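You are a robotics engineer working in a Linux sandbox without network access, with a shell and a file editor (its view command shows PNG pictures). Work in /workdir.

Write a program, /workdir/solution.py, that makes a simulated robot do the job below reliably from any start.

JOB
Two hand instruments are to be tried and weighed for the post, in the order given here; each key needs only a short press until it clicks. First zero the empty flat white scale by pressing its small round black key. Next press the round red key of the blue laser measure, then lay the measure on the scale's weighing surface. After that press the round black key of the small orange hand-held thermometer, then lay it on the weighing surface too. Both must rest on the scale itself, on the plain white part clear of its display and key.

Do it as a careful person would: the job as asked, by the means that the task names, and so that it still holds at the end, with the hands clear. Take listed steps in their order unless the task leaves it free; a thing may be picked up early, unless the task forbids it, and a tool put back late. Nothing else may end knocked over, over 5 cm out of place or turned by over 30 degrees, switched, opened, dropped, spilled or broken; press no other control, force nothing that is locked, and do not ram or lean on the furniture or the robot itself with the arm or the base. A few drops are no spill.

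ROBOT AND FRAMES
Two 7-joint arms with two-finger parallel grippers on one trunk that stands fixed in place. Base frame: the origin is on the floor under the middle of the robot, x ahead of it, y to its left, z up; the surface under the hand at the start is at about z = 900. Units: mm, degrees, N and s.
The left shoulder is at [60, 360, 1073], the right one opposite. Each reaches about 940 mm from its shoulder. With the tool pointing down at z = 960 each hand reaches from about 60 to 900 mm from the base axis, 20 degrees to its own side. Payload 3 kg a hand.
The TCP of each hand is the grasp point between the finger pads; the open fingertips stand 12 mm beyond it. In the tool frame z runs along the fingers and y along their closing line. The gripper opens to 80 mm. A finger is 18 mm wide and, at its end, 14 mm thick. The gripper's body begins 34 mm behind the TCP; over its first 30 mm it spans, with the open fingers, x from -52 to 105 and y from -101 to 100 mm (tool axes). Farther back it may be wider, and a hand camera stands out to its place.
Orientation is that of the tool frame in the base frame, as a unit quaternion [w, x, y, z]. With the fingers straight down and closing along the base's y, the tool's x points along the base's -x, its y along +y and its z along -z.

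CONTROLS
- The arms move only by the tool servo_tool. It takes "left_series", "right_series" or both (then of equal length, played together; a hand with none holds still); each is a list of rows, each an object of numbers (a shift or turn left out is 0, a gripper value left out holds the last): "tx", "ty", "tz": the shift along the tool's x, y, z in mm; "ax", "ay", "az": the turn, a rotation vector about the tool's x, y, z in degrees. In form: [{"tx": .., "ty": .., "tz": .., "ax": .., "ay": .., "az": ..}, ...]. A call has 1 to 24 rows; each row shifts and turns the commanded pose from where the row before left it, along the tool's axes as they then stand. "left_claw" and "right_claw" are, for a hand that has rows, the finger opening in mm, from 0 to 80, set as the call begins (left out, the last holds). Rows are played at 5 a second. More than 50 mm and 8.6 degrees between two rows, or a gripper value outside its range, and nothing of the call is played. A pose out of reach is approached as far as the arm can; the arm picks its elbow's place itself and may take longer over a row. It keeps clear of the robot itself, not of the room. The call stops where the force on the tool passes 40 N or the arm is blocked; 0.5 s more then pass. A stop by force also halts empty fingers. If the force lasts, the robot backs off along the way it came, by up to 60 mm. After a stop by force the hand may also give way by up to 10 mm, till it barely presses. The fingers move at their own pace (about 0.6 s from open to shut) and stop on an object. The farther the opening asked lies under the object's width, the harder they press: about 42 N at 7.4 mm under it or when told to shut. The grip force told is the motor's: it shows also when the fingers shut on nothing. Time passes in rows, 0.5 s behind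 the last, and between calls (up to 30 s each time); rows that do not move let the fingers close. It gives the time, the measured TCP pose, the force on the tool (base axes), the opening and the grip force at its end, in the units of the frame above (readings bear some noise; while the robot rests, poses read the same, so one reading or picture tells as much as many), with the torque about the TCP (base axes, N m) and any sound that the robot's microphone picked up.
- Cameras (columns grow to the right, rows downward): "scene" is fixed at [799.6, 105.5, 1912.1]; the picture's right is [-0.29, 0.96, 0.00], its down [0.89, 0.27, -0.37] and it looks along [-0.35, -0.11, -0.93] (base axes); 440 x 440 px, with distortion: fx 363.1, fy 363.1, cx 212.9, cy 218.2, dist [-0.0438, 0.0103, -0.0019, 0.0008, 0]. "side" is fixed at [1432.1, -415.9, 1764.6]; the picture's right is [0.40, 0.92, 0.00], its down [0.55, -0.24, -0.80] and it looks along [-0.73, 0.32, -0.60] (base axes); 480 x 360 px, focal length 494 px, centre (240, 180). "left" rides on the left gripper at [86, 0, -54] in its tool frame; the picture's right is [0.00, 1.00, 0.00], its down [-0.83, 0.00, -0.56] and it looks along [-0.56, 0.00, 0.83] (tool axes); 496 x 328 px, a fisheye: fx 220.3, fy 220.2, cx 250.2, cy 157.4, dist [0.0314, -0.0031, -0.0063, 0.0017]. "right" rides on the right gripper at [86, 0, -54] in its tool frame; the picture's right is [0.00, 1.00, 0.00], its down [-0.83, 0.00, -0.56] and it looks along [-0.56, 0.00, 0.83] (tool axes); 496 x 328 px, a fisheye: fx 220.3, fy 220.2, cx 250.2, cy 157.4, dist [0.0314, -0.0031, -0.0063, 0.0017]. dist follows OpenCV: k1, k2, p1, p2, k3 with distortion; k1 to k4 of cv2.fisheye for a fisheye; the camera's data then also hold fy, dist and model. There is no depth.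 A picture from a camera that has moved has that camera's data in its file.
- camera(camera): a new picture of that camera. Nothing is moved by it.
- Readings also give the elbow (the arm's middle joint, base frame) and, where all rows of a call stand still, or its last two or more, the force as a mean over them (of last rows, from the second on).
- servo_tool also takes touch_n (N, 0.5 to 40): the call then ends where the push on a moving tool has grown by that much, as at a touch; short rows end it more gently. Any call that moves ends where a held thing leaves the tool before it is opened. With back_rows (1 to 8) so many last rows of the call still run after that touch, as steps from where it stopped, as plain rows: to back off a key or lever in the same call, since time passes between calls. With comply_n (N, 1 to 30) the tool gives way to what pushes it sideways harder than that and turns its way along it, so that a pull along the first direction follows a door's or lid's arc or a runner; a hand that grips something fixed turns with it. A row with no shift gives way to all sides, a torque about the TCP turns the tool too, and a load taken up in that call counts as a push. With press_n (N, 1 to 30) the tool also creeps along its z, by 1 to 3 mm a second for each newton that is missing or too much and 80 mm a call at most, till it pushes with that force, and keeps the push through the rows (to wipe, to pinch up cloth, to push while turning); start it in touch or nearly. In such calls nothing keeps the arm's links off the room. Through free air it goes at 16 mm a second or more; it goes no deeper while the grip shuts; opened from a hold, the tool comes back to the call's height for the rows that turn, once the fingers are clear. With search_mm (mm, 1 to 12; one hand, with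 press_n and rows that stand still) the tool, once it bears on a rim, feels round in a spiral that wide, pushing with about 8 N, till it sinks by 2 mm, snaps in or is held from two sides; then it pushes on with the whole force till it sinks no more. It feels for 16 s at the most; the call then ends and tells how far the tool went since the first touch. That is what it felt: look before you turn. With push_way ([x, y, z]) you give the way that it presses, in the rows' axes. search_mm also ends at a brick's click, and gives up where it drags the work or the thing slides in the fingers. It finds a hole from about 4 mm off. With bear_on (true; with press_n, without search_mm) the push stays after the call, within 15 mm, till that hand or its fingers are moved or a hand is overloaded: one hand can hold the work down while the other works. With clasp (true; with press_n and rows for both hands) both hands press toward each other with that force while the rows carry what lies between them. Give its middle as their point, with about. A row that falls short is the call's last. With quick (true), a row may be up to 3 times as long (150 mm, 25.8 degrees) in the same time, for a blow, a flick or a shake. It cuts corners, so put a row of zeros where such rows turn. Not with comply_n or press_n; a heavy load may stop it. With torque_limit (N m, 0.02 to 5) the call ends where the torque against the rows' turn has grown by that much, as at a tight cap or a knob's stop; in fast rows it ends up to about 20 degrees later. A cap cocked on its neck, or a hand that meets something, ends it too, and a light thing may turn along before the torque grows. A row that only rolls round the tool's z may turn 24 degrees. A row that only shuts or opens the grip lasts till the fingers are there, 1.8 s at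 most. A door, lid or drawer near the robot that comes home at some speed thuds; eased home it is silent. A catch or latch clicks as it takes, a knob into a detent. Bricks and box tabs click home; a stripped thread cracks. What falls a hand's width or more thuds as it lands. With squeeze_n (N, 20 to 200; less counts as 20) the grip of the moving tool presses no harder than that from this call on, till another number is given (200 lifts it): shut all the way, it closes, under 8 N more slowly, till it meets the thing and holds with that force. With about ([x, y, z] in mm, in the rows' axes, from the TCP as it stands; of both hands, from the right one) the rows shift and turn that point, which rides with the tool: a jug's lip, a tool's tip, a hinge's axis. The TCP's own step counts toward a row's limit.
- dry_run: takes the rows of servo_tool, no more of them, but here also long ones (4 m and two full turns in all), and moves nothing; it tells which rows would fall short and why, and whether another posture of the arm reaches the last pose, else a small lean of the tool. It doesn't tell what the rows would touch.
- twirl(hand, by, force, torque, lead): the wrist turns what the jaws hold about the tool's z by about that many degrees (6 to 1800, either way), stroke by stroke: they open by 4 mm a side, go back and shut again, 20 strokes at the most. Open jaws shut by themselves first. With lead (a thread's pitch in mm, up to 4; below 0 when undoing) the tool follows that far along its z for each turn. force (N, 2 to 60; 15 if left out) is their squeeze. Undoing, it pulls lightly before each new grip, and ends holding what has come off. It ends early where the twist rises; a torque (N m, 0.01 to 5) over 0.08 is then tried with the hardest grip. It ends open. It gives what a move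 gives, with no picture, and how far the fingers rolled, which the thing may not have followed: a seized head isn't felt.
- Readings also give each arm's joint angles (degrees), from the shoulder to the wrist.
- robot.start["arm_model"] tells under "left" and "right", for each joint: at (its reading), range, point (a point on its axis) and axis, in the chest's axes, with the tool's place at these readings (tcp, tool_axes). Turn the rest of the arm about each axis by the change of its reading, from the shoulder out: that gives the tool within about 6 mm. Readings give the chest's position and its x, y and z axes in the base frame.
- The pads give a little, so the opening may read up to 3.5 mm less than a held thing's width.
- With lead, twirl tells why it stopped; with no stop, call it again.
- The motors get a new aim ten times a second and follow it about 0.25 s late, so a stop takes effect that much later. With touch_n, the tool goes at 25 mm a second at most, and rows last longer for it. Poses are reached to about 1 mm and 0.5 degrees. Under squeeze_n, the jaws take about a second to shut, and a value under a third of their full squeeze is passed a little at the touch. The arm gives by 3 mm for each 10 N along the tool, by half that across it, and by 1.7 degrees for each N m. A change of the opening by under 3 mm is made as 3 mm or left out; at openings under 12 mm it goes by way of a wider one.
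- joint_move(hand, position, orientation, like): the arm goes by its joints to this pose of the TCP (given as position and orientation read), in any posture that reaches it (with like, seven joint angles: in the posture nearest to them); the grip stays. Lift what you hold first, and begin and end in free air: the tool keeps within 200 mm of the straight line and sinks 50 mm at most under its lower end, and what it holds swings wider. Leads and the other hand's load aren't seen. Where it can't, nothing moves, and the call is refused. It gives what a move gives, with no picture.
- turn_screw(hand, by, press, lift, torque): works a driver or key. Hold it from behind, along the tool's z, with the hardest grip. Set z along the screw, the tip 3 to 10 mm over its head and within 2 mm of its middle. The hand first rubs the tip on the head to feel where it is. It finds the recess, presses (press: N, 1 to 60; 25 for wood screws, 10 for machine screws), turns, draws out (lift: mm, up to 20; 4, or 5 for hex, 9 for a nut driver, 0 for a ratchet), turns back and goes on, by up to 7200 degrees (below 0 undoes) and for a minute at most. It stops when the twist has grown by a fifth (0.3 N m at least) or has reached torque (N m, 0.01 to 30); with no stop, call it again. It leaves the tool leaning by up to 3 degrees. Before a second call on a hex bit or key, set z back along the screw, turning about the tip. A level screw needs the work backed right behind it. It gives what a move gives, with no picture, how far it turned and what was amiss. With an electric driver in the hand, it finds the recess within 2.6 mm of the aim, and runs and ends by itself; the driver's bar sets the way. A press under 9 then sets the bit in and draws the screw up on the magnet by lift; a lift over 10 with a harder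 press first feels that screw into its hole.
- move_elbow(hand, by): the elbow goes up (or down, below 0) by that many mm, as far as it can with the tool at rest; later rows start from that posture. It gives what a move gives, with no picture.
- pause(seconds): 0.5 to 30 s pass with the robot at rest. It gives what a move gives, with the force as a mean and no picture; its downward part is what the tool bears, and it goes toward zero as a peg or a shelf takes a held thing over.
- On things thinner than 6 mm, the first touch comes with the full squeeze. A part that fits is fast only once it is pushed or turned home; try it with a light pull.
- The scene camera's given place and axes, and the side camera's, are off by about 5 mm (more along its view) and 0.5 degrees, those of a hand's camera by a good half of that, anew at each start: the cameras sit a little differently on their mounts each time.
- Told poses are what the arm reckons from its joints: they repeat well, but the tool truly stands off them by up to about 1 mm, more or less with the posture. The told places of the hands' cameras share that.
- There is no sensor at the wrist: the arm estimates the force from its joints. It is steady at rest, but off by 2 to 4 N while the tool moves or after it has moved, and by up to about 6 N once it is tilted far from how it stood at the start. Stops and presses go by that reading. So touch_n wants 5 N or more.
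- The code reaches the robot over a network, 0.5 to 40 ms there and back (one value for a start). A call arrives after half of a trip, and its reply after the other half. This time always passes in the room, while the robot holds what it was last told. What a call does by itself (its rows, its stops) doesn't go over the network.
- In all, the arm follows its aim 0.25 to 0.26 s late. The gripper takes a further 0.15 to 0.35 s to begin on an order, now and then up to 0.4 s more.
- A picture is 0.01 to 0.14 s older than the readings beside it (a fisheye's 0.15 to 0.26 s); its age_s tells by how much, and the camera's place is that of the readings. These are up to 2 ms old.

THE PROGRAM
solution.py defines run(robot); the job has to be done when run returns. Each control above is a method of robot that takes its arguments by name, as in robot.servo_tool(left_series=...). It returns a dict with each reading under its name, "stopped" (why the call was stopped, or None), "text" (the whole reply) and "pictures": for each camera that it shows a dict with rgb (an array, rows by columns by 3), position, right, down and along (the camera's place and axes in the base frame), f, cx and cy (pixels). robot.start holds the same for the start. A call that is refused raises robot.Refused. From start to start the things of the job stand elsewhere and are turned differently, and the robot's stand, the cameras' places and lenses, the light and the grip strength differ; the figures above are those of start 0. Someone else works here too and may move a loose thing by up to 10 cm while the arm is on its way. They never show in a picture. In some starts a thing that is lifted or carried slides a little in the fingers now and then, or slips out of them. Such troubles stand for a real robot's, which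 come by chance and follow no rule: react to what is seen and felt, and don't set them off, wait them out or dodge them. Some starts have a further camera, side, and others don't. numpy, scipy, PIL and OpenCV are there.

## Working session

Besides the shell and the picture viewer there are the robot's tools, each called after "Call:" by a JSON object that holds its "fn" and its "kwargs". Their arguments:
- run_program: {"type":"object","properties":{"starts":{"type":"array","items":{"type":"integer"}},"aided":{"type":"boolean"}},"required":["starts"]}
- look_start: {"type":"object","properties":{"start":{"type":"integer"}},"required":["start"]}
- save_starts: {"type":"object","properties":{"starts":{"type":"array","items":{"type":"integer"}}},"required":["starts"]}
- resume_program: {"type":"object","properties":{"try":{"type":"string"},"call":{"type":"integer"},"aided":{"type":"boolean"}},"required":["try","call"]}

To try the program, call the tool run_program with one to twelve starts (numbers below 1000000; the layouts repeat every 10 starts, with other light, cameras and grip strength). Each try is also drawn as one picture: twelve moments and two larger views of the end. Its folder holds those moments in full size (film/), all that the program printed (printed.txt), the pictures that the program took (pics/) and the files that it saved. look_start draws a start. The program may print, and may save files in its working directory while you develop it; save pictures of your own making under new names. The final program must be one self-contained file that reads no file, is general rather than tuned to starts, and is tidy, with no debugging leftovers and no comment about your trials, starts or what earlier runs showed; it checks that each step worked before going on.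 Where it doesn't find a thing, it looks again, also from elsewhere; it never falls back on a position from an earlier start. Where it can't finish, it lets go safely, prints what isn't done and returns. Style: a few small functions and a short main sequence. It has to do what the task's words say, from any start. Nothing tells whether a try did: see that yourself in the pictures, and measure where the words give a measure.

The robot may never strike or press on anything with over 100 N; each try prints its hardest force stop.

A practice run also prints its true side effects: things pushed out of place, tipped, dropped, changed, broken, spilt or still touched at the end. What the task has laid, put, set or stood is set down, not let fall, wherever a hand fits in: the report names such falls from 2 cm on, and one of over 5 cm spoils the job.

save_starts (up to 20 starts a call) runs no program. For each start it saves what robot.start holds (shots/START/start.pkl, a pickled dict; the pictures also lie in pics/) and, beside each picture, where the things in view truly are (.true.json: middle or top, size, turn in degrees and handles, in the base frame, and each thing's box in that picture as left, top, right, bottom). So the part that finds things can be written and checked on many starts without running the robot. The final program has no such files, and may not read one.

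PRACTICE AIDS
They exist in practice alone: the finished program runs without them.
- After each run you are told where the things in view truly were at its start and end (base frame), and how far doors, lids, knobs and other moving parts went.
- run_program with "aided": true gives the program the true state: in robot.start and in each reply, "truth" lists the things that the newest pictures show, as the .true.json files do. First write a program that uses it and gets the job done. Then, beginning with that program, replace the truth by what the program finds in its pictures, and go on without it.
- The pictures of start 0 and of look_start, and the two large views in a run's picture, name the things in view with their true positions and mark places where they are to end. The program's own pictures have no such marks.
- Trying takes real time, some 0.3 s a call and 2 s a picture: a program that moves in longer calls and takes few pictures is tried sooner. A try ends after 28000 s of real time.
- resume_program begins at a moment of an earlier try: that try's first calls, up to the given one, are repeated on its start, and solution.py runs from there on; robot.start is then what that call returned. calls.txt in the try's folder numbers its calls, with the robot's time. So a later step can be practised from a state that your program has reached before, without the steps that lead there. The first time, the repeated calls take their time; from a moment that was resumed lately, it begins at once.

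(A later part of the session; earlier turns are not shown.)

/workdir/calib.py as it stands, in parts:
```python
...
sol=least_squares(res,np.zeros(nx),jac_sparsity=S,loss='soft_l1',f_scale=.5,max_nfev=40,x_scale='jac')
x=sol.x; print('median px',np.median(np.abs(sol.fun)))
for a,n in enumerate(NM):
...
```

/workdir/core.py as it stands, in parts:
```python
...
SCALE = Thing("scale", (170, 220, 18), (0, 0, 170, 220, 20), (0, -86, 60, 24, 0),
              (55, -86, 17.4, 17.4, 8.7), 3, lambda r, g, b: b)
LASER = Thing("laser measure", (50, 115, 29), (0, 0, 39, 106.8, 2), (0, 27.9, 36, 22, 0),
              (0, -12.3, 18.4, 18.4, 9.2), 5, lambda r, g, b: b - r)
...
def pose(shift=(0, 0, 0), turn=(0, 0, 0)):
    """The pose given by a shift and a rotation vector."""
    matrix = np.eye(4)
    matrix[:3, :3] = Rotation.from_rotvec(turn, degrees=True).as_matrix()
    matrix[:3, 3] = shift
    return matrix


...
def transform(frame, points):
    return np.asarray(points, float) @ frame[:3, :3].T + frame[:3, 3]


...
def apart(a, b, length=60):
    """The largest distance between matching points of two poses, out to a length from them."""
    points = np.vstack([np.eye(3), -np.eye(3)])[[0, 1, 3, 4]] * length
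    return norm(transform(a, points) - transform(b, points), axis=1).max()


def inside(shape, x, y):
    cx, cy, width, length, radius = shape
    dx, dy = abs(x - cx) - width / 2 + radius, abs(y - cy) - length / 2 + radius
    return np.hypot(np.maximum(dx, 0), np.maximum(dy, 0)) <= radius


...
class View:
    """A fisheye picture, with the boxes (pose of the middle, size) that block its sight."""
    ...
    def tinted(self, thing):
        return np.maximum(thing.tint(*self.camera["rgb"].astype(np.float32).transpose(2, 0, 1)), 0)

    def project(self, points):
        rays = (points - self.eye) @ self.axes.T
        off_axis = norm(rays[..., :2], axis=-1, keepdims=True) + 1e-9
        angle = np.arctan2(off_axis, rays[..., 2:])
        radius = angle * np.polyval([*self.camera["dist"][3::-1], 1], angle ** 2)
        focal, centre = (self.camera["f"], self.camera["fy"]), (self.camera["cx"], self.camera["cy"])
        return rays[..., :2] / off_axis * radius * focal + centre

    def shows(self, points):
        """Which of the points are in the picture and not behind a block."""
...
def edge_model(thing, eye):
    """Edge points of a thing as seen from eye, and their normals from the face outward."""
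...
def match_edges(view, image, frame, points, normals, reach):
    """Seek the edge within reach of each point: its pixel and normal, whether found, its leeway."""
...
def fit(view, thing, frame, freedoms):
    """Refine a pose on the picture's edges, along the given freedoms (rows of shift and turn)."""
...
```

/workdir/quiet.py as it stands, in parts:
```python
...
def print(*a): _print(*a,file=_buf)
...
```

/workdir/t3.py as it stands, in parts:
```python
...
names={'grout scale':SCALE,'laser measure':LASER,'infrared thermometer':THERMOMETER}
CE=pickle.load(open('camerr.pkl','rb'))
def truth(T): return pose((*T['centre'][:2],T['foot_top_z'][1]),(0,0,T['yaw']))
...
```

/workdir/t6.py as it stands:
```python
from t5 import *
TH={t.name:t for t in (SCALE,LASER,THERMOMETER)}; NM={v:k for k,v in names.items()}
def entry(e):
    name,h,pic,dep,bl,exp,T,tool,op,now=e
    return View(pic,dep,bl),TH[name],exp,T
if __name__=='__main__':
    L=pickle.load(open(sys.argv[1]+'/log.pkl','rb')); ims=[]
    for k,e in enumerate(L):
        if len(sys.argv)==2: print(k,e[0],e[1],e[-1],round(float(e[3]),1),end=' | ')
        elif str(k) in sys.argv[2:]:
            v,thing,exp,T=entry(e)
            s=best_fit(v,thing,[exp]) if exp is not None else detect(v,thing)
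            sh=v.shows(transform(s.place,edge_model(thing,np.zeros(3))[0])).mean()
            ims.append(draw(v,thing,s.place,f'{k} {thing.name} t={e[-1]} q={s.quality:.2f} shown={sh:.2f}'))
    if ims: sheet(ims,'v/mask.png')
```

View /workdir/v/mask.png

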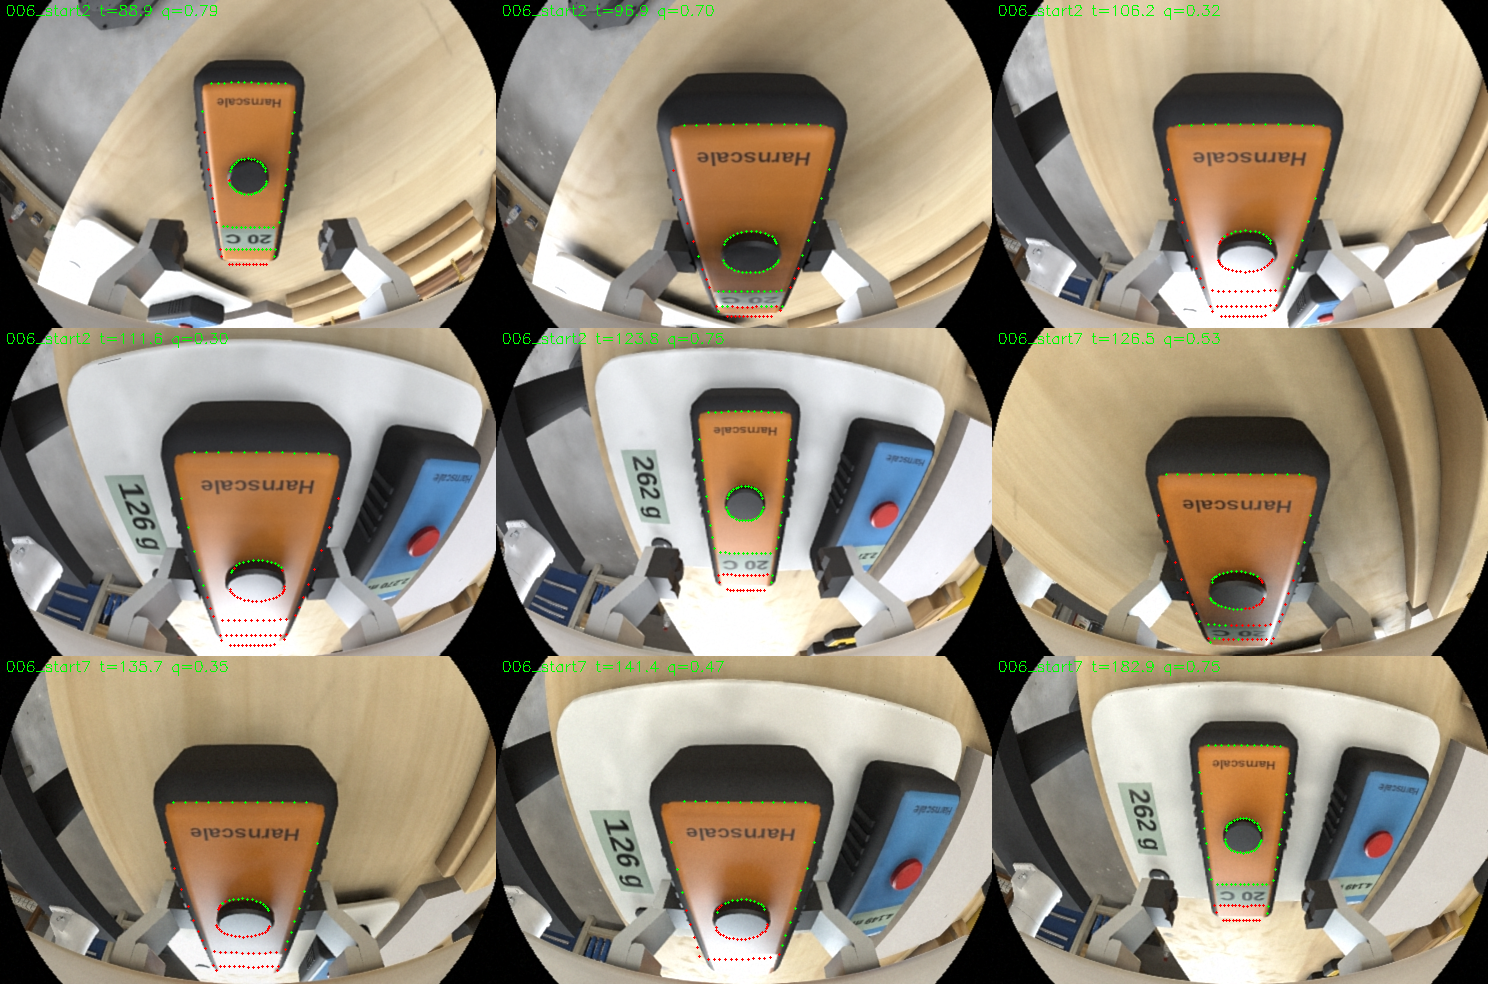

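```bash
cd /workdir && cat > data.py <<'EOF'
from t6 import *
import glob
def all_views():
    """(camera id, tag, View without depth correction, thing, true pose, tool)"""
    for i in range(1,11):
        for tag,h,pic,t,q,o in pickle.load(open(f'runs/003_start{i}/log.pkl','rb')):
            T=np.eye(4); T[:3,3]=q[0]; T[:3,:3]=q[1]
            for n,thing in names.items():
                if n=='grout scale':
                    if not(tag.startswith(n) or 'left high' in tag or tag=='survey'): continue
                elif not (tag.startswith(n) and 'parked' not in tag or tag=='survey' and (h=='right')==(thing is LASER)): continue
                if t[n]['tilt']>0: continue
                parts=[((0,0,-48),(50,210,34))]
                for s in(-1,1): parts+=[((0,s*(o/2+8),-2),(21,19,31)),((0,s*(o/2+18),-20),(24,36,28))]
                bl=[(T@pose(a),b) for a,b in parts]+[(truth(t[m])@pose((0,0,-x.size[2]/2)),np.add(x.size,4)) for m,x in names.items() if x is not thing and x is not SCALE and m in t]
                yield (i,h),f'003_{i} {tag}',View(pic,0,bl),thing,truth(t[n]),T
    for f in sorted(glob.glob('runs/00[56]_start*/log.pkl')):
        i=int(f.split('start')[1].split('/')[0]); seen=collections.Counter()
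        for name,h,pic,dep,bl,exp,t,tool,op,now in pickle.load(open(f,'rb')):
            thing=TH[name]; n=NM[thing]
            if n not in t or t[n]['tilt']>0: continue
            if thing is not SCALE and (h=='right')!=(thing is LASER) and tool[2,3]>1200: continue
            key=name,h,tuple((tool[:3,3]/15).round()); seen[key]+=1
            if seen[key]>1: continue
            yield (i,h),f'{f[5:15]} {now}',View(pic,0,bl),thing,truth(t[n]),tool
EOF
cat > calib2.py <<'EOF'
from data import *
from scipy.sparse import lil_matrix
np.set_printoptions(precision=2,suppress=True,linewidth=200)
obs=[]; groups={}
for cam,tag,v,thing,G,T in all_views():
    s=fit(v,thing,G,np.eye(6)[[0,1,2,5]])
    if s.quality<.6 or apart(s.place,G)>16: continue
    eye=transform(inv(s.place),v.eye); P,N=edge_model(thing,eye); W=transform(s.place,P)
    e,ac,fo,sl=match_edges(v,v.tinted(thing),s.place,P,N,4)
    d=eye-P; ok=fo&v.shows(W)&(d[:,2]/norm(d,axis=1)>np.cos(np.radians(66)))
    g=[]
    for p,n in zip(P,N):
        part='key' if np.hypot(p[0]-thing.key[0],p[1]-thing.key[1])<thing.key[4]+1 else 'disp' if inside(np.add(thing.display,(0,0,.2,.2,0)),p[0],p[1]) else 'face'
        facing=(eye-p)@n>0
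        if part=='key': k=('top' if p[2]>0 else 'base',)
        elif part=='disp': k=(tuple(n[:2].astype(int).tolist()),)
        else: k=('side' if n[0] else 'end+' if n[1]>0 else 'end-','near' if facing else 'far')
        g.append(groups.setdefault((thing.name[:5],part,*k),len(groups)))
    iskey=np.array([k[1]=='key' for k in groups])[g]
    if ok.sum()>20: obs.append(dict(cam=cam,v=v,G=G,T=T,P=P[ok],N=N[ok],g=np.array(g)[ok],e=e[ok],ac=ac[ok],iskey=iskey[ok],th=list(TH).index(thing.name)))
cams=sorted({o['cam'] for o in obs}); ng=2*len(groups)+3; nc=6*len(cams); print(len(obs),len(cams))
def res(x):
    M=x[:ng-3].reshape(-1,2); out=[]
    for k,o in enumerate(obs):
        c=x[ng+6*cams.index(o['cam']):][:6]; e=x[ng+nc+4*k:][:4]
        P=o['P']+o['N']*M[o['g'],:1]+np.outer(M[o['g'],1],(0,0,1))+np.outer(o['iskey'],(0,x[ng-3+o['th']],0))
        C=o['T']@pose((86,0,-54))
        W=transform(C@inv(pose(c[:3],c[3:]))@inv(C)@o['G']@pose(e[:3],(0,0,e[3])),P)
        out.append(np.r_[((o['v'].project(W)-o['e'])*o['ac']).sum(1),e*(1.5,1.5,2,2)])
    return np.concatenate(out+[x[:ng]*.1,x[ng:ng+nc]*np.tile([.3,.3,.3,1.5,1.5,1.5],len(cams))])
nx=ng+nc+4*len(obs); r0=res(np.zeros(nx)); S=lil_matrix((len(r0),nx),dtype=int); r=0
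for k,o in enumerate(obs):
    m=len(o['P']); c=ng+6*cams.index(o['cam']); e=ng+nc+4*k; I=r+np.arange(m)
    S[I,2*o['g']]=1; S[I,2*o['g']+1]=1; S[r:r+m,ng-3+o['th']]=1; S[r:r+m,c:c+6]=1; S[r:r+m+4,e:e+4]=1; r+=m+4
S[r+np.arange(ng+nc),np.arange(ng+nc)]=1
sol=least_squares(res,np.zeros(nx),jac_sparsity=S,loss='soft_l1',f_scale=.4,max_nfev=40,x_scale='jac')
x=sol.x; print('median px',np.median(np.abs(sol.fun)))
cnt=np.bincount(np.concatenate([o['g'] for o in obs]),minlength=len(groups))
for k,g in sorted(groups.items(),key=str): print(k,cnt[g],'normal %.2f z %.2f'%tuple(x[2*g:2*g+2]))
print('key dy',x[ng-3:ng]); C=x[ng:ng+nc].reshape(-1,6); print(C.mean(0),C.std(0),abs(C).max(0)); print(x[ng+nc:].reshape(-1,4).std(0))
pickle.dump(dict(zip(cams,C)),open('camerr.pkl','wb'))
EOF
time python calib2.py
```

```text
441 22
median px 0.19876749273797512
('laser', 'disp', (0, -1)) 1590 normal -0.27 z 0.35
('laser', 'disp', (0, 1)) 1715 normal -0.05 z 0.38
('laser', 'face', 'end+', 'far') 519 normal -0.59 z -1.45
('laser', 'face', 'end+', 'near') 1008 normal -0.69 z -1.68
('laser', 'face', 'end-', 'far') 534 normal -1.09 z -0.86
('laser', 'face', 'end-', 'near') 1140 normal -0.78 z -2.09
('laser', 'face', 'side', 'far') 2405 normal 0.69 z -1.62
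('laser', 'face', 'side', 'near') 314 normal 0.65 z -1.56
('laser', 'key', 'base') 2869 normal -0.17 z 0.66
('laser', 'key', 'top') 2697 normal -0.28 z -0.38
('scale', 'disp', (-1, 0)) 1357 normal 0.01 z -0.02
('scale', 'disp', (0, -1)) 1390 normal 0.25 z 0.27
('scale', 'disp', (0, 1)) 1420 normal -0.04 z 0.18
('scale', 'disp', (1, 0)) 1367 normal -0.13 z 0.23
('scale', 'face', 'end+', 'far') 861 normal -0.76 z -0.20
('scale', 'face', 'end-', 'far') 614 normal -0.28 z -0.93
('scale', 'face', 'end-', 'near') 767 normal -0.70 z -5.27
('scale', 'face', 'side', 'far') 1656 normal -0.18 z -0.66
('scale', 'face', 'side', 'near') 623 normal 0.01 z -3.43
('scale', 'key', 'base') 1924 normal -0.38 z -0.28
('scale', 'key', 'top') 2101 normal -0.22 z -0.82
('therm', 'disp', (0, -1)) 1176 normal -1.64 z 1.13
('therm', 'disp', (0, 1)) 1213 normal 0.84 z 0.52
('therm', 'face', 'end+', 'far') 262 normal 1.16 z -1.31
('therm', 'face', 'end+', 'near') 732 normal 0.08 z -0.56
('therm', 'face', 'end-', 'far') 372 normal 1.63 z -1.82
('therm', 'face', 'end-', 'near') 888 normal 0.55 z 1.11
('therm', 'face', 'side', 'far') 1904 normal 0.60 z -1.96
('therm', 'face', 'side', 'near') 237 normal 0.73 z -2.43
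('therm', 'key', 'base') 1882 normal -0.36 z 1.37
('therm', 'key', 'top') 1897 normal -0.55 z 0.26
key dy [0.15 0.17 0.33]
[-1.03  0.06 -0.48 -0.02 -0.15 -0.07] [2.45 1.77 3.34 0.12 0.23 0.22] [6.44 4.69 9.24 0.24 0.62 0.53]
[0.97 0.83 0.89 0.22]
real	0m42.965s
user	0m42.094s
sys	0m0.707s
```

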